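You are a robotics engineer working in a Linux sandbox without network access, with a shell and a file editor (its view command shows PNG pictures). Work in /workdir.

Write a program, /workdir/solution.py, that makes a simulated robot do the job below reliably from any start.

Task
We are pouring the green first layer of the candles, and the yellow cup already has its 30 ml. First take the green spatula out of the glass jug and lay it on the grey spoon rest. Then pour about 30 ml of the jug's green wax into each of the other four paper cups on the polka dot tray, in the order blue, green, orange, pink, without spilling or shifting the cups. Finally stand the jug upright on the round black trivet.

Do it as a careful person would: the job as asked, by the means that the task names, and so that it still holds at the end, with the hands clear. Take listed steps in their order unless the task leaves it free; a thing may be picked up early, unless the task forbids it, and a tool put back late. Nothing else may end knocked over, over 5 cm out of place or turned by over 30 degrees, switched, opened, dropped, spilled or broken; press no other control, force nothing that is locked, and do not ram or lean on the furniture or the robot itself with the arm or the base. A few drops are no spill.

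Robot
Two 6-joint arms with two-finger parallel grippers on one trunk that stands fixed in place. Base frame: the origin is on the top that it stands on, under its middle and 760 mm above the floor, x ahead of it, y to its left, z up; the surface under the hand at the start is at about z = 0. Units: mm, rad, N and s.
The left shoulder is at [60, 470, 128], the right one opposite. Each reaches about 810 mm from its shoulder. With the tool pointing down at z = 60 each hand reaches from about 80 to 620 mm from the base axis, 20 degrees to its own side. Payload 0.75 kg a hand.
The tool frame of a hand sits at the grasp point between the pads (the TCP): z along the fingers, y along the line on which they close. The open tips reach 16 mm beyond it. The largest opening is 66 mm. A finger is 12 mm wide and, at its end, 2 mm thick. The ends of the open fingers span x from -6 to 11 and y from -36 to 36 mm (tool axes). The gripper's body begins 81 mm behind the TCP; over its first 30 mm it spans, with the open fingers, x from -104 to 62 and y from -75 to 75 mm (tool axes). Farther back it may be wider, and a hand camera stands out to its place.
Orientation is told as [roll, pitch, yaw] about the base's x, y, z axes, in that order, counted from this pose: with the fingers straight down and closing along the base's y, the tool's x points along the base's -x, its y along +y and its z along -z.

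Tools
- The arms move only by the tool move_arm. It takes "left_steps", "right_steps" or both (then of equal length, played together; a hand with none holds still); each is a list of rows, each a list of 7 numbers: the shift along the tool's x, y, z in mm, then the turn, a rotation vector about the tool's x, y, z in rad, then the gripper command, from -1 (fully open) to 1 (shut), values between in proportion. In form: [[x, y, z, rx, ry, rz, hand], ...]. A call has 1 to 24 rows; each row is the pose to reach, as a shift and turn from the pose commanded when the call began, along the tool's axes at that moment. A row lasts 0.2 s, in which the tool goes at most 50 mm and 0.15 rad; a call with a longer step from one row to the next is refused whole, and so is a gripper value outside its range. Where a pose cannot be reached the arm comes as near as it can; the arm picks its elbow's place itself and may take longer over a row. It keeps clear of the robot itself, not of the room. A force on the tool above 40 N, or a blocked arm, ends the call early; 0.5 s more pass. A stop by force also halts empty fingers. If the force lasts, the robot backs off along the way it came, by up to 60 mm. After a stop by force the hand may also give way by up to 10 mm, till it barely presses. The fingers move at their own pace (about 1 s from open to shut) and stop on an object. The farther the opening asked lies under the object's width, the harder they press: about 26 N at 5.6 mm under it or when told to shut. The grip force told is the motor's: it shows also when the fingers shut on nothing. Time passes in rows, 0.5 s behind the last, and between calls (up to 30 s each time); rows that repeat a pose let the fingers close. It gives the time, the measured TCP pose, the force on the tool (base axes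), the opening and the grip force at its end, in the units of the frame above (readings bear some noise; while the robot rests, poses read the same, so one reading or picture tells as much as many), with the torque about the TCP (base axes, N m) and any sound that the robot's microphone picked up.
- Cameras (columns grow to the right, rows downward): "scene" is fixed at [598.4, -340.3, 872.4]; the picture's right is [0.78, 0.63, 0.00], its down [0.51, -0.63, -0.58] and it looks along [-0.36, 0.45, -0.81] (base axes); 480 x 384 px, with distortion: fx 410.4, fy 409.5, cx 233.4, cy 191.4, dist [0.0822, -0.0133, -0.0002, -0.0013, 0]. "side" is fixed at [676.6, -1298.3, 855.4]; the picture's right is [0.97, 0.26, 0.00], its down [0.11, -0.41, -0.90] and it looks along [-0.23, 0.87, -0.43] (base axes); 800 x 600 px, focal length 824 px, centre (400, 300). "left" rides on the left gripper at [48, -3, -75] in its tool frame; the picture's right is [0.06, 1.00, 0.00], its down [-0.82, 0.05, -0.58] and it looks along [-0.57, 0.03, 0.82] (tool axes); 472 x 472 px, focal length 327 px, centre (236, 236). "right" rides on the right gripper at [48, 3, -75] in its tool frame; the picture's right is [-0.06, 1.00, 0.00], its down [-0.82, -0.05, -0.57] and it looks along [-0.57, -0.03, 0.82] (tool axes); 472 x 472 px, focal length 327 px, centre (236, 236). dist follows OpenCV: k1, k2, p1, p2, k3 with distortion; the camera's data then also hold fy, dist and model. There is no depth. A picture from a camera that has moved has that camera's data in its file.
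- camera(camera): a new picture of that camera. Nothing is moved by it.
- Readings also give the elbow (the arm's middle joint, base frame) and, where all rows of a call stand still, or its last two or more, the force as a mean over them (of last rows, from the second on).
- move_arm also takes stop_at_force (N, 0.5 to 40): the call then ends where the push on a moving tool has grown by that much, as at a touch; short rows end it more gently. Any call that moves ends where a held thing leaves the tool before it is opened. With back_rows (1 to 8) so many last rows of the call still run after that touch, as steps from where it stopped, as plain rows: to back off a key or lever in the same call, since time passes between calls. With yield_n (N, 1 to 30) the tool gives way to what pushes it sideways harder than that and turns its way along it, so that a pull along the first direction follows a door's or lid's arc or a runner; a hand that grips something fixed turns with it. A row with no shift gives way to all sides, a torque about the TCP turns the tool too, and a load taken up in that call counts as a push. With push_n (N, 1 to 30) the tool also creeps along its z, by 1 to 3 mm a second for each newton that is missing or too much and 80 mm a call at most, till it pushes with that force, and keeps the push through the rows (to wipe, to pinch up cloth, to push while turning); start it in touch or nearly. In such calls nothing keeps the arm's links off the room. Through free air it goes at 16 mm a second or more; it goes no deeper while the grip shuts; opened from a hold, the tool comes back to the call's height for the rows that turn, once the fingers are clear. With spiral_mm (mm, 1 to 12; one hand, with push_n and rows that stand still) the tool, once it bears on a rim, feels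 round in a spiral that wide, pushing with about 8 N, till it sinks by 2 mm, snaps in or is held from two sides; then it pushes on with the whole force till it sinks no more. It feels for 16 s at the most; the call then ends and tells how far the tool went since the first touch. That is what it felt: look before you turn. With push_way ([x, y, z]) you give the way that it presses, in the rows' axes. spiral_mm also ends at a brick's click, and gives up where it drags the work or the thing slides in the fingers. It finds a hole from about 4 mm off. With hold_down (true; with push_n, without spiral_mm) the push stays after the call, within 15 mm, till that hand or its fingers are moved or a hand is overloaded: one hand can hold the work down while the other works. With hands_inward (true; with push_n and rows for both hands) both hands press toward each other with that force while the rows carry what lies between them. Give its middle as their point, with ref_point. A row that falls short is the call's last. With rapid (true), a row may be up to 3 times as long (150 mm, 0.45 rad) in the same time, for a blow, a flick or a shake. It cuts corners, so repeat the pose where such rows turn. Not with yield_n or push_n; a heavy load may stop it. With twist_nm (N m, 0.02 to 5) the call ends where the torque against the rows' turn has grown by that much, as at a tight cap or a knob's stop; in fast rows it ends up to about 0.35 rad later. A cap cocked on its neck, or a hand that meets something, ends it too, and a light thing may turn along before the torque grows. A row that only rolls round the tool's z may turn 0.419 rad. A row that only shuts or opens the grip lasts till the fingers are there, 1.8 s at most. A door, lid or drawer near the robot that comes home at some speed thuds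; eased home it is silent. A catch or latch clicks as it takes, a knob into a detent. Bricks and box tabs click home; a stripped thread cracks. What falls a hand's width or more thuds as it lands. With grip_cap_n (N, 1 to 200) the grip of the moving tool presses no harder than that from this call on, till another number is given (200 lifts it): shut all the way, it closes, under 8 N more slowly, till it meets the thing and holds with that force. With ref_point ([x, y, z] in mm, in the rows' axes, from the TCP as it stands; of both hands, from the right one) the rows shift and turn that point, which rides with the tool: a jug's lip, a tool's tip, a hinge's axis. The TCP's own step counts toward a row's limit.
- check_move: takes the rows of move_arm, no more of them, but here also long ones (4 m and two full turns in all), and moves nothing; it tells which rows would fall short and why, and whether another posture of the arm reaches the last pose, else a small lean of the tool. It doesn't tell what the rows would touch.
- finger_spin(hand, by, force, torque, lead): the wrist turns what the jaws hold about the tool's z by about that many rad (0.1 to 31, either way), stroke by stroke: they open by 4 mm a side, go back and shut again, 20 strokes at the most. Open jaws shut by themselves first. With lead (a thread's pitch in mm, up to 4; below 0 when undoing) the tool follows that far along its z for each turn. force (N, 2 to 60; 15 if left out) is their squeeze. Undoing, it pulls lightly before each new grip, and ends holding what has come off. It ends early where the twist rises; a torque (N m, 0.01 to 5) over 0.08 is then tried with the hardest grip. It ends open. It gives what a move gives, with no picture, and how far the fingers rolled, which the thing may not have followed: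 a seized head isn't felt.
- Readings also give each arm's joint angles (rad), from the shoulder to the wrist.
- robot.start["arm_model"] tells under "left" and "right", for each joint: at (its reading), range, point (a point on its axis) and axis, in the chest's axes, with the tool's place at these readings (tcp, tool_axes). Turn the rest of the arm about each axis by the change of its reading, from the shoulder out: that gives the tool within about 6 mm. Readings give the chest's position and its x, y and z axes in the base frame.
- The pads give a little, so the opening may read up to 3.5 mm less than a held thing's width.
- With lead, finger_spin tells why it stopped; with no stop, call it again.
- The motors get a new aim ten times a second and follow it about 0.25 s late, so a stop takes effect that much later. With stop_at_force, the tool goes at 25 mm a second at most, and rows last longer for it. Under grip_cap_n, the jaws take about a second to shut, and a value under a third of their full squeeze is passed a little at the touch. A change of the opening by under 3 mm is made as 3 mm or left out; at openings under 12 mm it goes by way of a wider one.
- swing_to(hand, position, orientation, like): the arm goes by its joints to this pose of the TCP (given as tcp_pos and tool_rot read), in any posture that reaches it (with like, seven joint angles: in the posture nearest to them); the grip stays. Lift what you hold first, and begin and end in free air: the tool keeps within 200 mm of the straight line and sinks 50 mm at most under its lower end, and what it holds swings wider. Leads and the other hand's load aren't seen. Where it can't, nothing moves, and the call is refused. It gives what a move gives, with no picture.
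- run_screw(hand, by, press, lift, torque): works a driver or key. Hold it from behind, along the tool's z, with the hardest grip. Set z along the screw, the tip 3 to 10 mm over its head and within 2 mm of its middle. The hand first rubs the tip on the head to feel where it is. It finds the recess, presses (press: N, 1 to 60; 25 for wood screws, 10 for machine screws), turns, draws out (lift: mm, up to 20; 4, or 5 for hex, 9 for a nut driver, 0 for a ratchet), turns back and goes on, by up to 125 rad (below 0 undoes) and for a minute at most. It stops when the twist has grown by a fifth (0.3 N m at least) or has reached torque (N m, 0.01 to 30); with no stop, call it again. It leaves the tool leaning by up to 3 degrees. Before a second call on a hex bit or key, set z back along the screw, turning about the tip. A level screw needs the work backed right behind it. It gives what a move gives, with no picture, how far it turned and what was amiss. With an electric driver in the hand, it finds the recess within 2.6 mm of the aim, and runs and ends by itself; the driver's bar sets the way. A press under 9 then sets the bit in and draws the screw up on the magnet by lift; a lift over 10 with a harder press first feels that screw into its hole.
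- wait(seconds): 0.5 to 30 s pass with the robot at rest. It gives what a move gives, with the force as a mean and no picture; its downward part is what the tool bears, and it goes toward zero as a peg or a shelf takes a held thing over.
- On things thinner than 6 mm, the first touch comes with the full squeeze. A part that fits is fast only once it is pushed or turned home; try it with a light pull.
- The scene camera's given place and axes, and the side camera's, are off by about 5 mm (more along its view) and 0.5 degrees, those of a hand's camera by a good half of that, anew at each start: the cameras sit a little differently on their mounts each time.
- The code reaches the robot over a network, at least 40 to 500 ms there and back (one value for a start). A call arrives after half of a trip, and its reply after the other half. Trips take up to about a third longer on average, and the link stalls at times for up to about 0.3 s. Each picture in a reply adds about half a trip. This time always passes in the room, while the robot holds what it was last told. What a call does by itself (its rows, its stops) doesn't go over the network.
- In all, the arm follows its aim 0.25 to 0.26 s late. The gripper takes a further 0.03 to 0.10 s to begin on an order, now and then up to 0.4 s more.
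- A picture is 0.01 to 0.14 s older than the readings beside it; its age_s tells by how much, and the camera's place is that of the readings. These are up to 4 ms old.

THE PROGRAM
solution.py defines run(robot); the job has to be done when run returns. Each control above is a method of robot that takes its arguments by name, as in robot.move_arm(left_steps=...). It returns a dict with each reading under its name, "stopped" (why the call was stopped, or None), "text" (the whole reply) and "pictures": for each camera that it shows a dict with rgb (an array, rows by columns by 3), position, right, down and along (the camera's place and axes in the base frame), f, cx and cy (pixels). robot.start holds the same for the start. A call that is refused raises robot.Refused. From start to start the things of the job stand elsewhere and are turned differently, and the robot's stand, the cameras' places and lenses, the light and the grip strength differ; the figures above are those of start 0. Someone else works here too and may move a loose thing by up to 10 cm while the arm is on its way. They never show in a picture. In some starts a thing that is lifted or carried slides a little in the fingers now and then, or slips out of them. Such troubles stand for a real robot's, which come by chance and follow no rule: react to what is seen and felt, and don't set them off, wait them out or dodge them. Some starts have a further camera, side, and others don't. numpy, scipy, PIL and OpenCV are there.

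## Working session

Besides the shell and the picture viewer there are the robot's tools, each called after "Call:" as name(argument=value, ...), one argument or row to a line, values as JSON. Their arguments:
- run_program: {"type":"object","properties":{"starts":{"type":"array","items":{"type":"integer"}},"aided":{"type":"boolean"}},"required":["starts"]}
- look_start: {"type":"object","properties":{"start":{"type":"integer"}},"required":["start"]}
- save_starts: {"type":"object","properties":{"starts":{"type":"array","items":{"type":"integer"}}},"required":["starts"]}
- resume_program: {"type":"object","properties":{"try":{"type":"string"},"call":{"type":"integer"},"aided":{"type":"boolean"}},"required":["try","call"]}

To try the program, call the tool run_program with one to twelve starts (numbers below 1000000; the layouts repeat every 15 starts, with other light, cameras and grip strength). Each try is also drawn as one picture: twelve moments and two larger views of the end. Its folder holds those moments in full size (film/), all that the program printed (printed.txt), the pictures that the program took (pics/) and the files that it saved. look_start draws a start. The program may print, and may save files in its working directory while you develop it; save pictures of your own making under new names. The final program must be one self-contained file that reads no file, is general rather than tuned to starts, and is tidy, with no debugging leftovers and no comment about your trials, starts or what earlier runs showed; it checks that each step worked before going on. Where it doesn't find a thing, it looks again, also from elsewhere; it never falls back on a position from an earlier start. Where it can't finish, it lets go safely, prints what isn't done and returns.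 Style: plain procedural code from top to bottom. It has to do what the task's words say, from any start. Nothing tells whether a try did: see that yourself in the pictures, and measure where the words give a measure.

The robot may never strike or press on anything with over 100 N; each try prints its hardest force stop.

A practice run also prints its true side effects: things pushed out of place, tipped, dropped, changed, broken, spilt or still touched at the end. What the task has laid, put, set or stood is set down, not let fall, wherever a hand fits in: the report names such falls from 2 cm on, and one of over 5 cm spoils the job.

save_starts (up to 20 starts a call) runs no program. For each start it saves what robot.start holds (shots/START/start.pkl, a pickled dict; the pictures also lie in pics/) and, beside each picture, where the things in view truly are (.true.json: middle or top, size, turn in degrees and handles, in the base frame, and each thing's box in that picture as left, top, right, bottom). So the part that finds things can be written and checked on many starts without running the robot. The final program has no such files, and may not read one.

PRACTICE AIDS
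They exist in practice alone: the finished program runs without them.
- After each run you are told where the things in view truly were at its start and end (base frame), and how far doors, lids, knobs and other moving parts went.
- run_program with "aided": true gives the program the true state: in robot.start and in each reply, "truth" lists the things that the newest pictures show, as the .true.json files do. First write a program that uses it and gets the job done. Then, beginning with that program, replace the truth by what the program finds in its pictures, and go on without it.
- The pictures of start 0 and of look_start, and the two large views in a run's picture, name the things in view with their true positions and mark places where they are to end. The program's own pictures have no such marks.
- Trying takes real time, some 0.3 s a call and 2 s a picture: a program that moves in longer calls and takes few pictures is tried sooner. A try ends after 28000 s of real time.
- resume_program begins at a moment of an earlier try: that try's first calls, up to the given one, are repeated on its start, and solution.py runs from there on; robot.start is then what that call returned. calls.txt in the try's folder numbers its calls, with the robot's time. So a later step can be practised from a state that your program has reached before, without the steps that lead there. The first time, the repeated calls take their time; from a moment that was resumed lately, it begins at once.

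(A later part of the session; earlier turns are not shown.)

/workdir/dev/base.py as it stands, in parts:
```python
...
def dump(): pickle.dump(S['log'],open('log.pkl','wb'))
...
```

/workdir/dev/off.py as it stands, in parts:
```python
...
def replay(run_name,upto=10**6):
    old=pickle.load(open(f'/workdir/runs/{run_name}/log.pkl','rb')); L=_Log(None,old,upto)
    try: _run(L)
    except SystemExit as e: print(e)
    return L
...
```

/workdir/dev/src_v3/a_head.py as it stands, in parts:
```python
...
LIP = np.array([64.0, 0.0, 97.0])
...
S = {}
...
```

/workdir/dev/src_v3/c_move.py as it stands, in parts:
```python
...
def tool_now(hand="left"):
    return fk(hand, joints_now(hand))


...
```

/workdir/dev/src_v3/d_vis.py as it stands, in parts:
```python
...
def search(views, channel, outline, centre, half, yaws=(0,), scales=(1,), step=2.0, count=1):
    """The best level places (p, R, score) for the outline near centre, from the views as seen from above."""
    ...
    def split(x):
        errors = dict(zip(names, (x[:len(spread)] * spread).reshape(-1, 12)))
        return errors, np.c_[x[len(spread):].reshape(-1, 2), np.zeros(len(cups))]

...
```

```bash
cd /workdir; for s in 23 28 101 102 103 104 105 106 107 108 112 115; do echo == $s; grep -nE "FAILED|!!|REFUSED|standing|still there|cpu|spatula in hand|on rest" runs/018_start$s/dbg.txt | cut -c1-200; done
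```

```text
== 23
2:[29] find spoon rest [269. 261.   0.] [265. 269.   0.] 92.0 score 0.80
9:[51] FAILED move_spatula () the spatula could not be moved on
10:[57] still there spoon rest [ 1.4 -9.1 -0. ] turn 0.2 share 0.60
11:[58] spatula in hand [ 2.3 -5.8 -0.4] [11.   0.6  0.5] share 1.00 18.0
12:[71] on rest [-68.    2.5  19.3] [82.   1.4 17.5] score 0.75 share 1.00
17:[85] still there jug [ 1.  -2.4 -0. ] turn -1.0 share 0.58
256:[277] still there trivet [-0.1  0.   0. ] turn 0.2 share 0.50
259:[281] still there trivet [3.6 5.4 0. ] turn -4.8 share 0.54
260:[295] standing [-0.5  5.5 -1.9] 3.1 -6.7 score 0.40 share 0.63
261:cpu 20 robot 444 calls 296
== 28
2:[29] find spoon rest [263. 270.   0.] [263. 274.   0.] 92.0 score 0.81
15:[90] FAILED move_spatula () the spatula could not be moved on
16:[95] still there spoon rest [  1.7 -11.2  -0. ] turn 0.7 share 0.54
17:[96] spatula in hand [ 3.  -2.2 -2.7] [9.9 0.3 0. ] share 0.85 17.5
18:[113] on rest [-66.8   1.4  18.9] [83.   8.2 19.9] score 0.77 share 1.00
23:[127] still there jug [ 1.  -3.4 -0. ] turn -12.7 share 0.53
275:[334] still there trivet [0.8 1.  0. ] turn -0.1 share 0.49
278:[338] still there trivet [1.  0.8 0. ] turn -0.0 share 0.53
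279:[353] standing [ 4.   0.2 -1.2] 0.8 10.3 score 0.38 share 0.60
280:cpu 24 robot 669 calls 354
== 101
2:[30] find spoon rest [260. 264.   0.] [262. 270.   0.] 92.0 score 0.79
10:[61] FAILED move_spatula () the spatula could not be moved on
11:[68] still there spoon rest [-6.5 -9.  -0. ] turn 0.3 share 0.64
12:[69] spatula in hand [-4.2 -2.7  0.8] [10.1 -0.1  1.1] share 0.84 17.9
13:[84] on rest [-67.5   2.3  18.1] [82.4  3.3 19.6] score 0.77 share 1.00
18:[98] still there jug [-4.1  0.7 -0. ] turn -12.4 share 0.47
269:[299] still there trivet [0.5 2.1 0. ] turn 0.1 share 0.50
272:[304] still there trivet [0.6 2.3 0. ] turn -0.0 share 0.52
273:[318] standing [-11.2   4.3  -0.6] 0.8 -35.4 score 0.38 share 0.56
274:cpu 21 robot 500 calls 319
== 102
2:[29] find spoon rest [260. 267.   0.] [256. 273.   0.] 92.0 score 0.82
9:[55] FAILED move_spatula () the spatula could not be moved on
10:[61] still there spoon rest [-0.2 -7.2 -0. ] turn 0.1 share 0.66
11:[62] spatula in hand [ 0.5  0.6 -4.3] [ 8.9 -0.4 -0.5] share 0.96 17.6
12:[75] on rest [-65.8   7.8  21. ] [84.   7.7 13.1] score 0.71 share 0.98
17:[90] still there jug [-0.2 -3.  -0. ] turn -1.1 share 0.53
268:[296] still there trivet [1.5 0.8 0. ] turn -0.2 share 0.54
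271:[301] still there trivet [1.5 1.2 0. ] turn 0.0 share 0.66
272:[316] standing [-0.7 -1.7  0.5] 0.4 7.8 score 0.39 share 0.54
273:cpu 21 robot 439 calls 317
== 103
2:[29] find spoon rest [266. 276.   0.] [260. 276.   0.] 92.0 score 0.81
9:[52] FAILED move_spatula () the spatula could not be moved on
10:[59] still there spoon rest [ -1.4 -12.   -0. ] turn 0.4 share 0.56
11:[60] spatula in hand [ 4.   7.4 -6.7] [ 6.2 -0.7  0.7] share 1.00 17.3
12:[77] on rest [-67.8  -1.8  16.9] [82.2 -1.2 18.6] score 0.78 share 0.98
17:[91] still there jug [-0.8 -1.1 -0. ] turn 7.7 share 0.49
265:[292] still there trivet [1.1 2.  0. ] turn -0.0 share 0.48
268:[295] still there trivet [0.4 1.6 0. ] turn 0.1 share 0.46
269:[309] standing [ 2.9  0.7 -0.6] 0.1 -5.1 score 0.42 share 0.60
270:cpu 21 robot 411 calls 310
== 104
2:[30] find spoon rest [266. 264.   0.] [260. 270.   0.] 92.0 score 0.81
9:[55] FAILED move_spatula () the spatula could not be moved on
10:[62] still there spoon rest [ -0.7 -10.6  -0. ] turn 0.3 share 0.55
11:[63] spatula in hand [ 0.4 -1.4 -5.4] [ 8.5 -0.1  0.3] share 0.98 17.6
12:[78] on rest [-67.2   1.9  19.8] [82.8 -0.2 18.7] score 0.72 share 0.99
17:[92] still there jug [-0.1 -2.2 -0. ] turn 0.9 share 0.55
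271:[293] still there trivet [0.3 1.1 0. ] turn 0.0 share 0.51
274:[296] still there trivet [0.8 1.4 0. ] turn 0.1 share 0.58
275:[311] standing [ 3.7 -0.3 -0.7] 1.0 -54.9 score 0.40 share 0.63
276:cpu 21 robot 414 calls 312
== 105
2:[29] find spoon rest [263. 267.   0.] [259. 271.   0.] 92.0 score 0.80
9:[53] FAILED move_spatula () the spatula could not be moved on
10:[60] still there spoon rest [-2.3 -7.5 -0. ] turn -0.1 share 0.61
11:[61] spatula in hand [ 0.1  2.  -4.3] [ 9.1 -0.7  0.6] share 1.00 17.7
12:[77] on rest [-66.7   1.7  18.1] [83.3  3.9 16.9] score 0.77 share 0.99
17:[92] still there jug [-1.  -1.5  0. ] turn -2.1 share 0.57
256:[286] still there trivet [1.1 0.8 0. ] turn 0.0 share 0.50
259:[291] still there trivet [0.8 0.6 0. ] turn -0.1 share 0.59
260:[306] standing [-0.7  4.4 -1.2] 0.8 -94.3 score 0.43 share 0.70
261:cpu 20 robot 505 calls 307
== 106
2:[29] find spoon rest [263. 267.   0.] [261. 271.   0.] 92.0 score 0.81
9:[54] FAILED move_spatula () the spatula could not be moved on
10:[60] still there spoon rest [-2.5 -9.2 -0. ] turn 0.0 share 0.58
11:[61] spatula in hand [-1.7 -0.4 -4.8] [ 7.2 -0.2  0.4] share 0.98 17.7
12:[78] on rest [-69.    1.4  18.3] [80.8  7.6 17.5] score 0.75 share 0.98
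17:[92] still there jug [-1.7 -0.8  0. ] turn -1.2 share 0.59
269:[297] still there trivet [-0.1  1.2  0. ] turn -0.1 share 0.55
272:[300] still there trivet [-0.   0.7  0. ] turn -0.1 share 0.61
273:[315] standing [-0.8  5.9 -0.2] 2.8 6.6 score 0.44 share 0.64
274:cpu 19 robot 502 calls 316
== 107
2:[29] find spoon rest [272. 264.   0.] [266. 272.   0.] 92.0 score 0.81
9:[54] FAILED move_spatula () the spatula could not be moved on
10:[61] still there spoon rest [  2.7 -10.6  -0. ] turn 0.0 share 0.57
11:[62] spatula in hand [ 4.1 -0.2 -1.2] [ 9.2 -0.1 -0.1] share 0.99 17.7
12:[80] on rest [-66.3   4.3  18.1] [83.7  3.9 18.1] score 0.77 share 0.99
17:[93] still there jug [ 2.6 -2.2  0. ] turn -2.6 share 0.54
259:[289] still there trivet [0.8 0.9 0. ] turn -0.2 share 0.51
262:[293] still there trivet [0.2 0.5 0. ] turn -0.1 share 0.63
263:[308] standing [-0.   1.6 -1.6] 0.7 -57.1 score 0.40 share 0.64
264:cpu 20 robot 378 calls 309
== 108
2:[30] find spoon rest [263. 264.   0.] [259. 270.   0.] 92.0 score 0.81
9:[56] FAILED move_spatula () the spatula could not be moved on
10:[63] still there spoon rest [ -1.9 -10.   -0. ] turn 0.3 share 0.57
11:[64] spatula in hand [-0.1 -3.2 -4.8] [7.1 0.9 0.7] share 0.98 17.7
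12:[81] on rest [-67.1   1.4  19.2] [82.9  2.4 19.8] score 0.77 share 1.00
17:[96] still there jug [-1.8 -1.5 -0. ] turn -2.4 share 0.53
274:[303] still there trivet [-0.3  0.6  0. ] turn 0.5 share 0.50
277:[307] still there trivet [-0.1  0.5  0. ] turn -0.3 share 0.47
278:[322] standing [ 0.7  5.7 -1.4] 2.7 7.8 score 0.44 share 0.67
279:cpu 21 robot 564 calls 323
== 112
2:[29] find spoon rest [266. 264.   0.] [262. 270.   0.] 92.0 score 0.78
10:[54] FAILED move_spatula () the spatula could not be moved on
11:[61] still there spoon rest [-2.8 -7.7 -0. ] turn -0.3 share 0.69
12:[62] spatula in hand [-1.7 -0.4 -7. ] [ 9.4 -2.3  0.3] share 0.98 18.1
13:[80] on rest [-69.5   0.8  18.1] [80.4  2.8 16.3] score 0.73 share 0.96
18:[95] still there jug [-1.4 -2.   0. ] turn 2.2 share 0.53
146:[204] REFUSED move_arm row 1 steps farther than a row can; nothing moved
147:[204] FAILED pour (orange) row 1 steps farther than a row can; nothing moved
283:[313] still there trivet [ 0.3  1.2 -0. ] turn -0.2 share 0.53
286:[317] still there trivet [0.3 0.6 0. ] turn -0.2 share 0.58
287:[332] standing [-5.9  6.3  0.4] 0.4 -56.6 score 0.43 share 0.67
288:cpu 22 robot 447 calls 333
== 115
2:[29] find spoon rest [269. 261.   0.] [267. 269.   0.] 92.0 score 0.79
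9:[51] FAILED move_spatula () the spatula could not be moved on
10:[58] still there spoon rest [-3.  -4.5  0. ] turn 1.2 share 0.57
11:[59] spatula in hand [-4.3 -1.1 -6.8] [ 5.7 -0.3  1. ] share 0.98 17.6
12:[76] on rest [-66.4   6.   21.4] [83.6  7.9 19.1] score 0.70 share 1.00
18:[95] still there jug [-4.7 -0.7 -0. ] turn 1.4 share 0.57
254:[291] still there trivet [0.5 1.  0. ] turn -0.0 share 0.44
257:[294] still there trivet [0.7 1.2 0. ] turn -0.0 share 0.47
258:[309] standing [-12.3   6.5  -0.9] 1.9 -122.8 score 0.32 share 0.63
259:cpu 21 robot 396 calls 310
```

```bash
cd /workdir; head -24 runs/018_start28/dbg.txt | cut -c1-220; echo; head -12 runs/018_start101/dbg.txt | cut -c1-220; echo; head -12 runs/018_start112/dbg.txt | cut -c1-220; sed -n 130,160p runs/018_start112/dbg.txt | cut -c1-220; cat dev/off.py; cat dev/show.sh
```

```text
[24] cups blue:[339.4 -54.5   0. ] green:[222.6 -81.8   0. ] orange:[292.9  37.1   0. ] pink:[396.8  31.7   0. ] yellow:[ 323.8 -144.8    0. ] (right [-0.6 -0.1  6.6] [-0.6 -0.3  0.1  2.6 -2.2 -3.3]) (left [-0.1  2.1 -4.
[29] find spoon rest [263. 270.   0.] [263. 274.   0.] 92.0 score 0.81
[29]   found [262.3 275.6   0. ] 89.8
[37] find jug [245. 414.   0.] [325. 278.   0.] -72.0 score 0.19
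[44] find jug [233. 144.   0.] [377.  68.   0.] 40.0 score 0.15
[50] find jug [270.   0.   0.] [236.  70.   0.] 136.0 score 0.14
[56] find jug [510.   0.   0.] [500.  58.   0.] 40.0 score 0.22
[63] find jug [270. 220.   0.] [420.  76.   0.] 40.0 score 0.16
[69] find jug [510. 220.   0.] [438. 164.   0.] -96.0 score 0.35
[76] find jug [438. 164.   0.] [440. 162.   0.] -136.0 score 0.45
[76]   found [438.8 162.2   0. ] -131.2
[78] spatula in jug [451.1 201.9  94.4] [15.7 51.6 84.2] share 0.78
[82] at spatula 37 0 [-0.5  0.1  2.3] share 0.94
[88] gripped 17.5 [ 0.2  0.5 -0.8]
[90] FAILED move_spatula () the spatula could not be moved on
[95] still there spoon rest [  1.7 -11.2  -0. ] turn 0.7 share 0.54
[96] spatula in hand [ 3.  -2.2 -2.7] [9.9 0.3 0. ] share 0.85 17.5
[113] on rest [-66.8   1.4  18.9] [83.   8.2 19.9] score 0.77 share 1.00
[120] find jug [438.8 162.2   0. ] [438.8 162.2   0. ] -128.0 score 0.48
[120]   found [438.7 162.3   0. ] -131.1
[120] fill (154.5 158.7 148.2) 47.7
[120] grip 83 66
[127] still there jug [ 1.  -3.4 -0. ] turn -12.7 share 0.53
[132] gripped 10.1 [-0.5 -1.9  0.3]

[25] cups blue:[331.2 -59.5   0. ] green:[211.6 -81.2   0. ] orange:[285.9  32.6   0. ] pink:[389.4  25.9   0. ] yellow:[ 314.7 -149.6    0. ] (right [ 3.1  0.3 -8.4] [ 0.8  0.1  0.1 -1.2 -0.4  0.9]) (left [ 0.3 -0.6 -1.
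[30] find spoon rest [260. 264.   0.] [262. 270.   0.] 92.0 score 0.79
[30]   found [262.  272.9   0. ] 89.4
[38] find jug [233. 144.   0.] [379. 238.   0.] -104.0 score 0.16
[45] find jug [434. 156.   0.] [436. 154.   0.] -136.0 score 0.45
[45]   found [435.  154.3  -0. ] -132.1
[47] spatula in jug [447.9 193.6  94.2] [16.2 51.4 84.2] share 0.79
[51] at spatula 37 0 [0.3 0.4 3.2] share 0.94
[59] gripped 17.9 [-1.2  0.4  2.1]
[61] FAILED move_spatula () the spatula could not be moved on
[68] still there spoon rest [-6.5 -9.  -0. ] turn 0.3 share 0.64
[69] spatula in hand [-4.2 -2.7  0.8] [10.1 -0.1  1.1] share 0.84 17.9

[24] cups blue:[332.8 -58.8   0. ] green:[208.5 -99.7   0. ] orange:[284.   49.7   0. ] pink:[391.1  27.    0. ] yellow:[ 316.3 -149.3    0. ] (right [ 2.3  1.4 -1.7] [ 1.2  0.3 -0.2 -3.3 -0.4 -1.4]) (left [ 1.4 -0.9 -0.
[29] find spoon rest [266. 264.   0.] [262. 270.   0.] 92.0 score 0.78
[29]   found [261.1 272.6   0. ] 89.5
[30] find jug [710. 135.   0.] [560. -15.   0.] 0.0 score 0.00
[37] find jug [434. 159.   0.] [436. 157.   0.] -136.0 score 0.40
[37]   found [435.4 156.9   0. ] -131.7
[39] spatula in jug [447.9 196.2  95.7] [15.8 51.7 84.2] share 0.77
[44] at spatula 37 0 [0.  0.5 2.1] share 0.94
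[52] gripped 18.1 [0.3 0.4 3.6]
[54] FAILED move_spatula () the spatula could not be moved on
[61] still there spoon rest [-2.8 -7.7 -0. ] turn -0.3 share 0.69
[62] spatula in hand [-1.7 -0.4 -7. ] [ 9.4 -2.3  0.3] share 0.98 18.1
[194]     see cup [-0.9  0.3  0.1] share 0.98
[194] cup orange [-0.9  0.3  0.1] ml 0.0
[194]     see jug [-3.6 -0.5 -5.7] [1.1 0.1 5.2] share 0.46
[196]     jug model [383.6  65.6 240.1] -171.3 46.6 -0.2 w 9.6 truth ()
[197]     see cup [-0.  -0.3  0. ] share 1.00
[197]     see jug [-3.9  3.  -2.5] [-0.8  0.5  0.9] share 0.58
[197] poured orange 0.0 tilt 51.5
[199]     see cup [ 0.1  0.  -0.3] share 1.00
[199]     see jug [ 12.4   8.4 -12.1] [-6.3  0.5  5. ] share 0.75
[199]   t 296.0 tilt 47.4 46.8 ml 0.0 0 False
[201]     see cup [-0.  -0.1 -0.1] share 1.00
[201]     see jug [-0.9  2.7 -0.6] [-9.   0.9  1.3] share 0.69
[201]   t 297.0 tilt 48.3 47.5 ml 0.0 0 False
[203]     see cup [ 0.1 -0.1 -0.2] share 1.00
[203]     see jug [-0.9  3.8 -0.9] [-9.6  1.   0.4] share 0.73
[203]   t 298.1 tilt 49.2 50.1 ml 0.0 0 False
[204] REFUSED move_arm row 1 steps farther than a row can; nothing moved
[204] FAILED pour (orange) row 1 steps farther than a row can; nothing moved
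[205] plan -165 slack 0.37 320 40 60 8 way 0.36 watch 0.19
[210]     jug model [385.1  77.3 248.4] -165.1 35.4 -0.0 w 9.6 truth ()
[210]     see cup [ 0.  -0.2 -0.3] share 0.98
[210] cup orange [ 0.  -0.2 -0.3] ml 0.0
[210]     see jug [ 4.  -2.6 -1.1] [-1.5  0.8  4. ] share 0.56
[213]     jug model [381.6  77.  241.3] -165.1 46.7 0.2 w 9.6 truth ()
[214]     see cup [ 0.   0.1 -0.3] share 1.00
[214]     see jug [ 4.1  0.4 -3.2] [-5.8  0.8  1.3] share 0.68
[214] poured orange 0.0 tilt 51.5
[216]     see cup [-0.   0.  -0.1] share 1.00
[216]     see jug [-0.1 -0.3  0.3] [-5.5  0.7  1.2] share 0.68
[216]   t 317.1 tilt 47.4 47.3 ml 0.0 0 False
[218]     see cup [-0.2  0.2 -0.4] share 1.00
# offline helpers
import sys,pickle,json,glob,time
for f in sorted(glob.glob('/workdir/src/[a-y]_*.py')): exec(compile(open(f).read(),f,'exec'))
np.set_printoptions(linewidth=200,suppress=True,precision=1)
class Fake: pass
def load_survey(s,run='008'):
    r=Fake(); r.start=pickle.load(open(f'/workdir/shots/{s}/start.pkl','rb')); begin(r); V=[]
    for tag,rep,c in pickle.load(open(f'/workdir/runs/{run}_start{s}/log.pkl','rb')):
        if tag=='move': S['reply']=rep; continue
        n=list(rep['pictures'])[0]; V.append(make_view(n,rep['pictures'][n]))
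    return V
def truth(s):
    return [t for f in glob.glob(f'/workdir/shots/{s}/pics/*.true.json') for t in json.load(open(f))['things']]
def true_cups(s):
    c=[np.array(x['centre'][:2]) for x in truth(s) if x['name']=='wicked paper cup']
    ref={'blue':(333,-59),'pink':(391,28),'yellow':(317,-149),'green':(227,-65),'orange':(280,60)}
    return {k:np.r_[min(c+[np.array(ref['yellow'])],key=lambda p:np.linalg.norm(p-v)),0] for k,v in ref.items()}
def big(v,s=1): return cv2.resize(np.uint8(v['rgb'][:,:,::-1]),None,fx=s,fy=s,interpolation=cv2.INTER_CUBIC)
def draw(im,uv,col,s=1):
    for u,v in uv.reshape(-1,2):
        if abs(u)<5000 and abs(v)<5000: cv2.circle(im,(int(round((u+.5)*s-.5)),int(round((v+.5)*s-.5))),0 if s<2 else 1,col,-1)
def tile(ims,cols):
    ims=list(ims); H=max(i.shape[0] for i in ims); W=max(i.shape[1] for i in ims)
    ims=[cv2.copyMakeBorder(i,0,H-i.shape[0],0,W-i.shape[1],0) for i in ims]
    while len(ims)%cols: ims.append(np.zeros_like(ims[0]))
    return np.vstack([np.hstack(ims[k:k+cols]) for k in range(0,len(ims),cols)])
def rect(v,centre,yaw,z,hx,hy,step=0.5,ch='rgb'):
    x,y=np.meshgrid(np.arange(-hx,hx,step),np.arange(hy,-hy,-step)); P=np.dstack([x,y,np.full(x.shape,z)])@rot_z(yaw).T+[*centre,0]
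    uv=project(v,P).astype(np.float32); im=cv2.remap(v[ch],uv[...,0],uv[...,1],cv2.INTER_CUBIC)
    return np.uint8(np.clip(im[...,::-1]*1.4,0,255)) if ch=='rgb' else im
def grid(im,hx,hy,step=0.5,d=20):
    for x in range(-(hx//d)*d,hx,d):
        for y in range(-(hy//d)*d,hy,d): cv2.circle(im,(int((x+hx)/step),int((hy-y)/step)),3 if x==y==0 else 1,(0,255,255),-1)
    return im
exec(open('/workdir/dev/z_dev.py').read()); ECHO=True
def replay(run_name,upto=10**6):
    old=pickle.load(open(f'/workdir/runs/{run_name}/log.pkl','rb')); L=_Log(None,old,upto)
    try: _run(L)
    except SystemExit as e: print(e)
    return L
def load_run(name):
    """state of a finished run + accessor for its views"""
    import os
    log=pickle.load(open(f'/workdir/runs/{name}/log.pkl','rb')); f=f'/workdir/runs/{name}/state.pkl'
    S.clear(); S.update(pickle.load(open(f,'rb'))); r=Fake(); r.n=0; r.truth=[]; r.marks=[]; S['robot']=r
    def V(i):
        while log[i][0]!='camera': i+=1
        j=i
        while log[j][0] in('camera',) or isinstance(log[j][2],str): j-=1
        S['reply']=log[j][2]; n=list(log[i][2]['pictures'])[0]; return make_view(n,log[i][2]['pictures'][n])
    return log,V
#!/bin/bash
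# show.sh RUN : the log without the per-step lines
grep -vE '^\[[0-9]+\]      ?(see cup|see jug)|^\[[0-9]+\]   t ' /workdir/runs/$1/dbg.txt | cut -c1-${2:-170}
```

View /workdir/runs/018_start115/film.png

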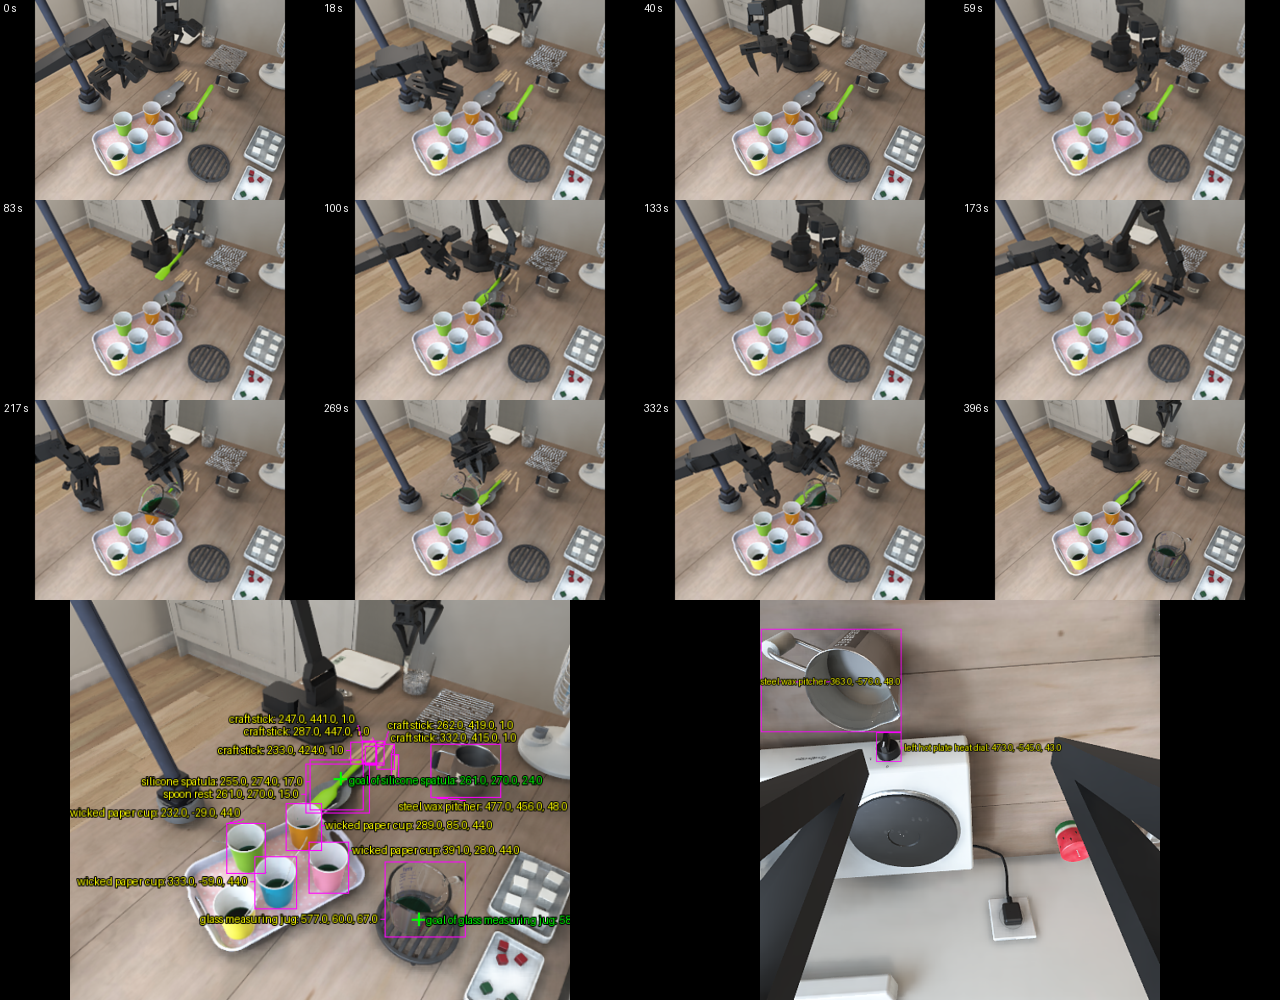

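```bash
cd /workdir; cat dev/pics.py; grep -c "could not be moved on" runs/01[4-7]_*/dbg.txt; grep "see jug" runs/018_start112/dbg.txt | awk 'NR>0' | cut -c1-80 | sed -n '1,200p' | column -c 200
```

```text
# pics.py RUN cols scale call...   montage of pictures by call number of the log
import pickle,sys,cv2,numpy as np
L=pickle.load(open(f'/workdir/runs/{sys.argv[1]}/log.pkl','rb')); cols=int(sys.argv[2]); sc=float(sys.argv[3]); ims=[]
for a in sys.argv[4:]:
    i=int(a)
    while L[i][0]!='camera': i+=1
    im=list(L[i][2]['pictures'].values())[0]['rgb'][:,:,::-1].copy(); im=cv2.resize(im,None,fx=sc,fy=sc,interpolation=cv2.INTER_CUBIC if sc>1 else cv2.INTER_AREA)
    cv2.putText(im,str(i),(3,14),0,0.5,(0,255,255),1); ims.append(im)
H=max(i.shape[0] for i in ims); W=max(i.shape[1] for i in ims)
ims=[cv2.copyMakeBorder(i,0,H-i.shape[0],0,W-i.shape[1],0) for i in ims]
while len(ims)%cols: ims.append(np.zeros_like(ims[0]))
cv2.imwrite('/workdir/view/a.png',np.vstack([np.hstack(ims[k:k+cols]) for k in range(0,len(ims),cols)]))
runs/014_start7/dbg.txt:0
runs/015_start7/dbg.txt:0
runs/016_start1/dbg.txt:0
runs/016_start2/dbg.txt:0
runs/016_start3/dbg.txt:0
runs/016_start4/dbg.txt:0
runs/017_start0/dbg.txt:0
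runs/017_start10/dbg.txt:0
runs/017_start11/dbg.txt:0
runs/017_start12/dbg.txt:0
runs/017_start13/dbg.txt:0
runs/017_start14/dbg.txt:0
runs/017_start2/dbg.txt:0
runs/017_start22/dbg.txt:0
runs/017_start5/dbg.txt:0
runs/017_start6/dbg.txt:0
runs/017_start8/dbg.txt:0
runs/017_start9/dbg.txt:0bash: column: command not found
```

```bash
cd /workdir; python dev/pics.py 018_start112 4 0.9 194 197 199 201 203 210 214 216
```

```text
(no output)
```

View /workdir/view/a.png

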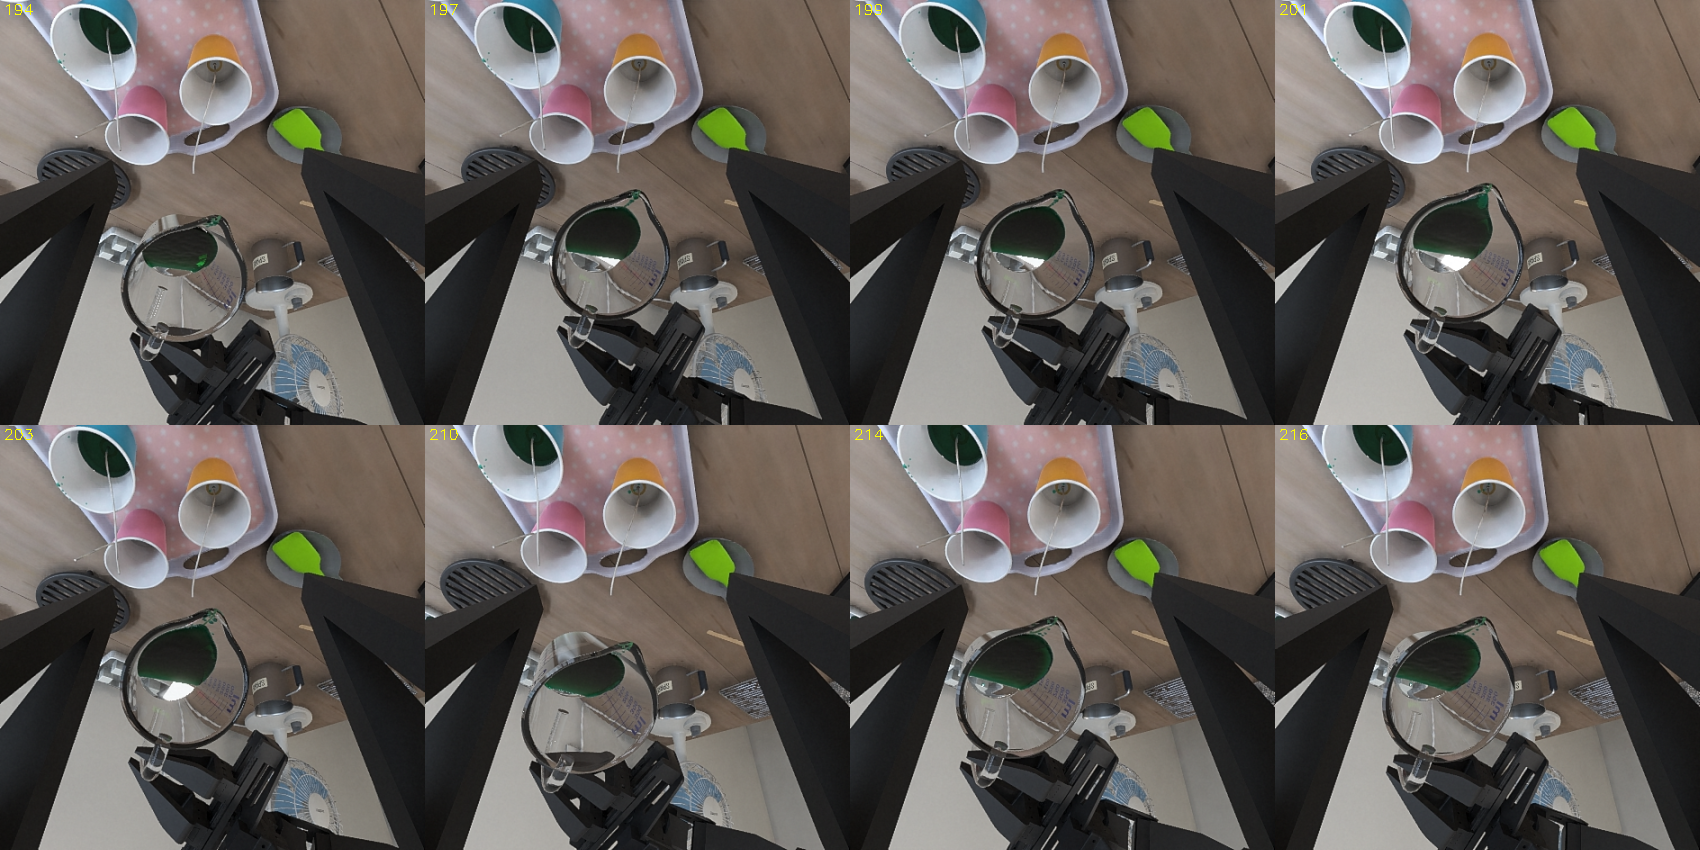

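```bash
cd /workdir; ls dev; diff dev/src_v2/f_spatula.py src/f_spatula.py | head -80
```

```text
ba0.pkl
ba0.py
base.py
build.sh
cal.pkl
calib.pkl
crop.py
e1.py
e2.py
e3.py
e4.py
e5.py
e6.py
e7.py
err.pkl
forces.py
lag.py
lip.py
mont.py
mot.py
off.py
old_carve.py
pics.py
pr.sh
probe1.py
show.sh
sim.py
sim2.py
sim3.py
src_v1
src_v2
src_v3
stat.py
summ.py
t1.py
t2.py
t3.py
t4.py
t5.py
t6.py
t7.py
t8.py
u1.py
u10.py
u11.py
u12.py
u2.py
u3.py
u4.py
u5.py
u6.py
u7.py
u8.py
u9.py
v1.py
v2.py
v3.py
v4.py
v5.py
v6.py
v7.py
v8.py
v9.py
vis.py
w1.py
w2.py
w3.py
x1.py
z_dev.py
zoom.py
1,2c1,2
< # ---------------------------------------------------------------- the spatula
< # The spatula's frame has x toward the end of its handle. S["hold"] is the tool's pose in the held thing's frame.
---
> # ---------------------------------------------------------------- holding things
> # S["hold"] is the left tool's pose in the frame of the thing that it holds.
27,28c27,49
<     slide(p - distance * R[:, 2], pace=12)
<     slide(raised(fk("left", S["aim"]["left"])[0], 250), trim=np.zeros(6))
---
>     path = line_path("left", S["aim"]["left"], p - distance * R[:, 2], pace=10)
>     if path:
>         take_up_slack(path)
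>         play("left", path)
>     slide(raised(fk("left", S["aim"]["left"])[0], 250))
> 
> 
> def check_grip():
>     if opening() < 5:
>         name = S["holding"]
>         back_off(48, 26)
>         raise Failed(f"the {name} is not in the hand")
> 
> 
> def lift_or_lower(p, R, pace):
>     """Moves the held thing straight to a pose."""
>     for _ in range(3):
>         arrived = slide(*tool_for(p, R), pace)
>         check_grip()
>         if arrived:
>             return
>     raise Failed(f"the {S['holding']} could not be moved on")
> 
29a51,52
> # ---------------------------------------------------------------- the spatula
> # The spatula's frame has x toward the end of its handle.
55c78
<     """Grips the handle by its edges and lifts the spatula straight up. Tells whether it came along."""
---
>     """Grips the handle by its edges, lifts the spatula straight up and lets it drip."""
79c102
<         return False
---
>         raise Failed("the spatula has been moved")
88,91c111,114
<     blade = p - 105 * R[:, 0]
<     if not (11 < opening() < 24 and slide(p_tool + (122 - blade[2]) * UP, pace=14) and opening() > 11):
<         back_off(0, 44)
<         return False
---
>     check_grip()
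>     p, R = held_pose(fk("left", S["aim"]["left"]))
>     blade_height = p[2] - 105 * R[2, 0]
>     lift_or_lower(p + (LIP[2] + 25 - blade_height) * UP, R, 14)
93c116
<     return True
---
>     lift_or_lower(p + (WICK_TOP + 10 - blade_height) * UP, R, 25)
98,112c121,129
<     for _ in range(4):
<         slide(fk("left", S["aim"]["left"])[0] + UP * max(0, 165 - (held_pose(tool_now())[0][2] - 105 * held_pose(tool_now())[1][2, 0])))
<         above = posture("left", *tool_for(*on_rest(160)))
<         if above is None:
<             raise Failed("the spoon rest is out of reach")
<         play("left", timed("left", np.linspace(S["aim"]["left"], above, 9), 28), trim=np.zeros(6))
<         slide(*tool_for(*on_rest(60)))
<         settle()
<         if opening() < 11:
<             break
<         views = look("right", on_rest(10)[0], -15, 48, 400)
<         if not still_there("spoon rest", views, 15):
<             slide(*tool_for(*on_rest(160)))
<             find("spoon rest", "right", spatula_balls())
<             continue
---
>     above = posture("left", *tool_for(*on_rest(160)))
>     if above is None:
>         raise Failed("the spoon rest is out of reach")
>     play("left", timed("left", np.linspace(S["aim"]["left"], above, 9), 28), trim=np.zeros(6))
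>     check_grip()
```

```bash
cd /workdir; cat dev/lip.py; cat > dev/hold.py <<'E'
import sys; exec(open('/workdir/dev/off.py').read())
for d in sorted(sum([glob.glob(f'/workdir/runs/{a}_*') for a in sys.argv[1:]],[])):
    M=pickle.load(open(d+'/marks.pkl','rb'))
    if not M: continue
    h0=M[0][4]; o=[]; last=None
    for n,p,R,err,h in M:
        lip=h[1].T@(LIP-h[0]); v=h0[0]+h0[1]@lip-LIP
        s='%d,%d,%d'%tuple(np.rint(v))+('' if np.allclose(h[1],h0[1]) else 'R')
        if s!=last: o.append(s)
        last=s
    print(d[-8:],' | '.join(o))
E
python dev/hold.py 018 017
```

```text
# lip.py RUN... : true lip relative to the nearest true cup while pouring (heading frame)
exec(open('/workdir/dev/off.py').read()); import re
for run in sys.argv[1:]:
    log=pickle.load(open(f'/workdir/runs/{run}/log.pkl','rb')); txt=open(f'/workdir/runs/{run}/dbg.txt').read()
    cur=None; rows={}
    for l in txt.split('\n'):
        m=re.match(r'\[(\d+)\] cup (\w+)',l)
        if m: cur=m.group(2)
        m=re.match(r'\[(\d+)\]   t .*(True)',l)
        if m:
            tr=log[int(m.group(1))][2].get('truth') or []
            j=[x for x in tr if 'jug' in x['name']]; cups=[np.array(x['centre']) for x in tr if 'cup' in x['name']]
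            if not j or not cups: continue
            j=j[0]; R=rot_z(j['yaw'])@rot_y(j['tilt']); lip=j['centre']+R@(LIP-[-19,0,49])
            c=min(cups,key=lambda c:np.linalg.norm((c-lip)[:2])); rows.setdefault(cur,[]).append((lip-c*[1,1,0])@rot_z(j['yaw']))
    print(run,*[f'{k} {np.mean(v,0)}' for k,v in rows.items()])
7_start0 0,0,0 | -3,-1,1R | -4,-4,-1R
_start10 0,0,0 | -1,-1,-3R | 1,-2,-6R
_start11 0,0,0 | -2,-2,-1R | -1,-4,-4R
_start12 0,0,0 | -2,2,-2R | -1,-3,0R | -2,-1,-3R
_start14 0,0,0 | -2,-3,0R | 0,-5,-2R
7_start2 0,0,0 | -2,0,3R | -3,-2,0R | -4,1,-2R
_start22 0,0,0 | -2,0,-3R | 0,1,-5R
7_start5 0,0,0 | -2,-2,0R | -2,-3,-3R
7_start6 0,0,0 | -2,2,-1R | -2,2,-4R
7_start8 0,0,0 | -2,-13,-1R | 0,-11,5R | -2,-9,-5R | -1,-6,-4R
7_start9 0,0,0 | -2,-2,-1R | -1,-4,-3R
start101 0,0,0 | 0,-4,-8 | 0,7,-6 | -2,7,-8
start102 0,0,0 | -3,-3,0 | -1,-2,-1
start103 0,0,0 | -2,-2,-1 | -1,-3,-4
start104 0,0,0 | -1,-4,-1 | -1,-6,-3
start105 0,0,0 | 1,3,0 | -1,3,-3
start106 0,0,0 | -1,-2,-3
start107 0,0,0 | -2,1,-3
start108 0,0,0 | -1,-2,-2
start112 0,0,0 | 1,13,-10 | -2,28,11 | 3,14,-6R | 2,14,-12R
start115 0,0,0 | -1,-5,-2 | 0,6,-4 | -1,5,-7
_start23 0,0,0 | -1,-2,1 | -1,-5,6 | -2,-4,-2
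_start28 0,0,0 | -1,-4,-1 | 0,-7,-1 | -1,-4,-2
```

```bash
cd /workdir; for s in 101 115 112; do echo == $s; grep -nE "see jug|cup [a-z]+ \[|jug model|stand" runs/018_start$s/dbg.txt | awk '{ if ($0 !~ /see jug/ || prev !~ /see jug/ || 1) print; prev=$0}' | python -c "
import sys,re,numpy as np
for l in sys.stdin:
    m=re.search(r'see jug \[(.*?)\]',l)
    if m and np.linalg.norm([float(x) for x in m.group(1).split()])<4.5: continue
    print(l.rstrip()[:130])
"; done
```

```text
== 101
20:[107]     jug model [448.5 168.4  76.1] -132.1 0.3 0.2 w 11.4 truth ()
22:[114]     jug model [392.   25.2 243.7] -126.1 30.4 -0.2 w 11.4 truth ()
24:[114] cup blue [-0.4  0.2  0.9] ml 0.0
25:[114]     see jug [ 5.6  3.  -6.4] [-0.4 -0.5  3.7] share 0.49
26:[117]     jug model [393.   24.4 239.8] -126.0 41.4 0.1 w 11.4 truth ()
28:[118]     see jug [ 0.2  6.4 -6.6] [ 0.6  1.  -2.3] share 0.73
66:[142]     jug model [390.3  22.5 245. ] -126.0 45.8 0.6 w 11.0 truth ()
71:[152]     jug model [301.4 -22.4 245.5] -147.0 30.6 -0.2 w 9.9 truth ()
73:[152] cup green [-0.7 -1.5  0.8] ml 0.0
74:[152]     see jug [ 5.1 -5.1  4.8] [-7.4  0.1 -2.1] share 0.48
75:[155]     jug model [297.5 -24.7 244.1] -147.0 41.2 0.0 w 9.5 truth ()
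77:[156]     see jug [  9.1 -14.2   5. ] [-4.3  0.9  7.3] share 0.47
80:[158]     see jug [-4.7  4.5 -2.7] [-6.3  1.   0.5] share 0.62
133:[192]     jug model [293.9 -30.9 245. ] -147.1 51.6 0.3 w 9.5 truth ()
138:[202]     jug model [347.9 117.6 249.1] -126.1 35.8 -0.1 w 9.5 truth ()
140:[202] cup orange [-1.8 -0.   1.1] ml 0.0
142:[205]     jug model [343.9 114.2 242. ] -126.0 46.9 0.1 w 9.5 truth ()
197:[240]     jug model [339.4 108.4 242.8] -126.1 55.8 -0.0 w 9.5 truth ()
202:[248]     jug model [442.9 115.  250.8] -119.6 40.3 -0.1 w 9.5 truth ()
204:[248] cup pink [-1.2  1.3  0.7] ml 0.0
206:[249]     jug model [437.4 111.7 242.2] -119.9 51.4 -0.1 w 9.5 truth ()
261:[284]     jug model [433.4 104.6 242.1] -119.8 61.5 -0.3 w 9.5 truth ()
267:[293] stand -100 slack 0.19 9
268:[299]     jug model [577.3  54.9 105.5] -99.9 -0.2 -0.5 w 9.1 truth ()
270:[299]     see jug [-6.3  4.7  4.8] [-5.6  0.4 -2.2] share 0.62
271:[303]     jug model [579.   56.1  63.9] -99.7 -0.1 0.0 w 9.1 truth ()
273:[318] standing [-11.2   4.3  -0.6] 0.8 -35.4 score 0.38 share 0.56
== 115
20:[106]     jug model [384.5 177.2  75.2] -173.2 0.2 0.2 w 9.0 truth ()
22:[114]     jug model [401.9  23.3 246.2] -129.0 32.1 -0.2 w 9.0 truth ()
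24:[114] cup blue [0.1 0.2 0.4] ml 0.0
25:[114]     see jug [-0.8  4.4 -1.9] [1.3 0.5 0.1] share 0.61
26:[116]     jug model [400.1  19.7 240.5] -129.1 42.7 -0.2 w 9.0 truth ()
28:[117]     see jug [-2.6  5.4 -0.9] [ 0.1  0.5 -1.6] share 0.69
66:[141]     jug model [398.4  18.  242.5] -129.0 50.0 0.1 w 9.0 truth ()
71:[151]     jug model [313.2  41.1 247.3] -137.8 34.0 -0.2 w 9.0 truth ()
73:[151] cup green [-0.6 -0.6  0. ] ml 0.0
75:[154]     jug model [310.5  38.4 241.7] -138.1 45.3 -0.1 w 9.0 truth ()
124:[185]     jug model [307.3  33.  243.2] -138.0 54.0 0.1 w 9.0 truth ()
129:[195]     jug model [345.8 173.6 249.4] -120.1 38.8 -0.1 w 8.6 truth ()
131:[195] cup orange [-2.   0.1  0.9] ml 0.0
132:[195]     see jug [ 9.8 -5.6 -2.1] [-5.7  0.1  2.7] share 0.47
133:[198]     jug model [339.  171.9 243.8] -120.2 49.6 0.2 w 8.6 truth ()
182:[229]     jug model [336.3 167.7 240.6] -119.8 58.2 -0.2 w 8.6 truth ()
187:[239]     jug model [446.8 115.8 249.9] -119.9 42.8 -0.2 w 8.6 truth ()
189:[239] cup pink [-1.   1.   0.5] ml 0.0
191:[241]     jug model [442.5 109.9 242.1] -120.0 53.2 0.0 w 8.6 truth ()
246:[276]     jug model [437.7 103.1 241.7] -119.9 64.4 0.2 w 8.6 truth ()
252:[285] stand -100 slack 0.18 8
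253:[291]     jug model [583.2  55.9 107.2] -99.8 0.0 -0.4 w 8.6 truth ()
256:[293]     jug model [583.7  53.5  67.7] -100.0 -1.0 -0.1 w 8.6 truth ()
258:[309] standing [-12.3   6.5  -0.9] 1.9 -122.8 score 0.32 share 0.63
== 112
20:[107]     jug model [451.2 171.4  78.8] -131.0 0.5 0.7 w 9.6 truth ()
22:[114]     jug model [395.5  26.8 246. ] -125.8 29.3 0.2 w 9.6 truth ()
24:[114] cup blue [0.4 0.3 0.2] ml 0.0
25:[114]     see jug [ 8.3 -3.5 -4.8] [-5.9 -0.   3.1] share 0.37
26:[115]     jug model [393.4  25.9 240.2] -126.2 39.9 0.1 w 9.6 truth ()
28:[116]     see jug [ 9.   0.1 -3.5] [-5.4 -0.2  0.7] share 0.37
31:[118]     see jug [ 9.3  2.1 -3.8] [-4.9 -0.3  0.3] share 0.37
34:[120]     see jug [11.8  6.9 -7. ] [-3.9  0.  -2.2] share 0.37
37:[122]     see jug [12.8  7.6 -8.4] [-0.7 -0.  -2.2] share 0.44
40:[124]     see jug [ 9.3  0.4 -2.6] [-4.9 -0.3  1. ] share 0.38
43:[126]     see jug [12.6  4.1 -7.1] [-1.8 -0.1 -0.6] share 0.39
46:[128]     see jug [12.8  4.6 -6.4] [-2.5  0.  -0.2] share 0.35
49:[130]     see jug [13.1  4.8 -6.4] [-2.9  0.  -0.1] share 0.37
52:[132]     see jug [12.1  4.9 -5.6] [-3.2 -0.1 -0.7] share 0.35
55:[134]     see jug [14.7 -2.5 -7.9] [-6.8  0.9  1.3] share 0.79
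66:[140]     jug model [394.9  17.8 231.2] -126.2 47.0 -1.0 w 9.6 truth ()
71:[150]     jug model [314.  -89.7 246.3] -174.0 31.2 0.2 w 9.6 truth ()
73:[150] cup green [ 0.1 -0.3  0.2] ml 0.0
74:[150]     see jug [-0.2 -5.6  3.4] [-6.1 -0.1  4.8] share 0.52
75:[153]     jug model [311.5 -90.3 239.4] -174.3 42.1 0.3 w 9.6 truth ()
77:[154]     see jug [-4.2 -2.3  3.4] [-6.5  0.1 -1.5] share 0.51
80:[156]     see jug [-4.2 -7.2  7.7] [-7.7  0.4 -1.1] share 0.57
83:[158]     see jug [-2.1 -4.3  4.3] [-6.3  0.  -0.5] share 0.54
124:[184]     jug model [308.4 -88.9 245.1] -174.0 51.3 0.4 w 9.6 truth ()
129:[194]     jug model [386.4  67.8 253.5] -171.1 36.4 0.2 w 9.6 truth ()
131:[194] cup orange [-0.9  0.3  0.1] ml 0.0
132:[194]     see jug [-3.6 -0.5 -5.7] [1.1 0.1 5.2] share 0.46
133:[196]     jug model [383.6  65.6 240.1] -171.3 46.6 -0.2 w 9.6 truth ()
135:[197]     see jug [-3.9  3.  -2.5] [-0.8  0.5  0.9] share 0.58
138:[199]     see jug [ 12.4   8.4 -12.1] [-6.3  0.5  5. ] share 0.75
149:[210]     jug model [385.1  77.3 248.4] -165.1 35.4 -0.0 w 9.6 truth ()
151:[210] cup orange [ 0.  -0.2 -0.3] ml 0.0
152:[210]     see jug [ 4.  -2.6 -1.1] [-1.5  0.8  4. ] share 0.56
153:[213]     jug model [381.6  77.  241.3] -165.1 46.7 0.2 w 9.6 truth ()
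155:[214]     see jug [ 4.1  0.4 -3.2] [-5.8  0.8  1.3] share 0.68
211:[250]     jug model [373.6  73.5 243. ] -164.8 57.4 0.0 w 9.2 truth ()
216:[261]     jug model [427.2 125.  246.9] -111.0 41.9 -0.5 w 9.2 truth ()
218:[261] cup pink [-0.6  0.1  0.5] ml 0.0
220:[264]     jug model [426.8 118.5 240.7] -110.8 52.7 -0.0 w 9.2 truth ()
275:[299]     jug model [421.9 111.3 241.6] -111.1 62.7 0.1 w 9.2 truth ()
281:[308] stand -100 slack 0.18 8
282:[313]     jug model [581.   55.9 110.3] -100.1 0.1 0.1 w 9.2 truth ()
285:[316]     jug model [582.2  56.2  67.2] -99.7 -0.9 0.4 w 9.2 truth ()
287:[332] standing [-5.9  6.3  0.4] 0.4 -56.6 score 0.43 share 0.67
```

```bash
cd /workdir; cat > dev/j1.py <<'E'
# collect see_jug cases by replay
import sys; exec(open('/workdir/dev/off.py').read()); ECHO=False
_sj=see_jug; C=[]
def see_jug(view, within):
    v={k:view[k] for k in view if k not in('hsv','grey','lime','white')}; v['rgb']=np.uint8(v['rgb']); v['light']=np.float32(v['light'])
    S.setdefault('hold0',S['hold'])
    C.append(dict(n=S['robot'].n,view=v,tool=tool_now(),hold=S['hold'],hold0=S['hold0'],within=within))
    _sj(view,within)
s=sys.argv[1]
replay('018_start'+s)
pickle.dump(({k:v for k,v in S.items() if k!='robot'},C),open(f'/tmp/jug_{s}.pkl','wb')); print(s,len(C))
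E
nproc; for s in 23 28 101 102 103 104 105 106 107 108 112 115; do echo $s; done | OMP_NUM_THREADS=1 xargs -P 4 -n 1 python dev/j1.py
```

```text
2
blue cup: 33 ml
green cup: 31 ml
orange cup: 32 ml
pink cup: 28 ml
23 73
blue cup: 32 ml
green cup: 31 ml
orange cup: 33 ml
pink cup: 29 ml
102 77
blue cup: 31 ml
green cup: 32 ml
orange cup: 30 ml
pink cup: 28 ml
101 77
blue cup: 32 ml
green cup: 28 ml
orange cup: 28 ml
pink cup: 28 ml
28 76
blue cup: 31 ml
green cup: 31 ml
orange cup: 32 ml
pink cup: 29 ml
103 76
blue cup: 32 ml
green cup: 31 ml
orange cup: 31 ml
pink cup: 28 ml
104 78
blue cup: 30 ml
green cup: 30 ml
orange cup: 30 ml
pink cup: 29 ml
106 77
blue cup: 29 ml
green cup: 29 ml
orange cup: 30 ml
pink cup: 29 ml
105 73
blue cup: 32 ml
green cup: 32 ml
orange cup: 28 ml
pink cup: 30 ml
107 74
blue cup: 28 ml
green cup: 29 ml
orange cup: 31 ml
pink cup: 28 ml
108 79
blue cup: 34 ml
green cup: 33 ml
orange cup: 32 ml
pink cup: 28 ml
112 80
blue cup: 30 ml
green cup: 33 ml
orange cup: 30 ml
pink cup: 27 ml
115 72
```

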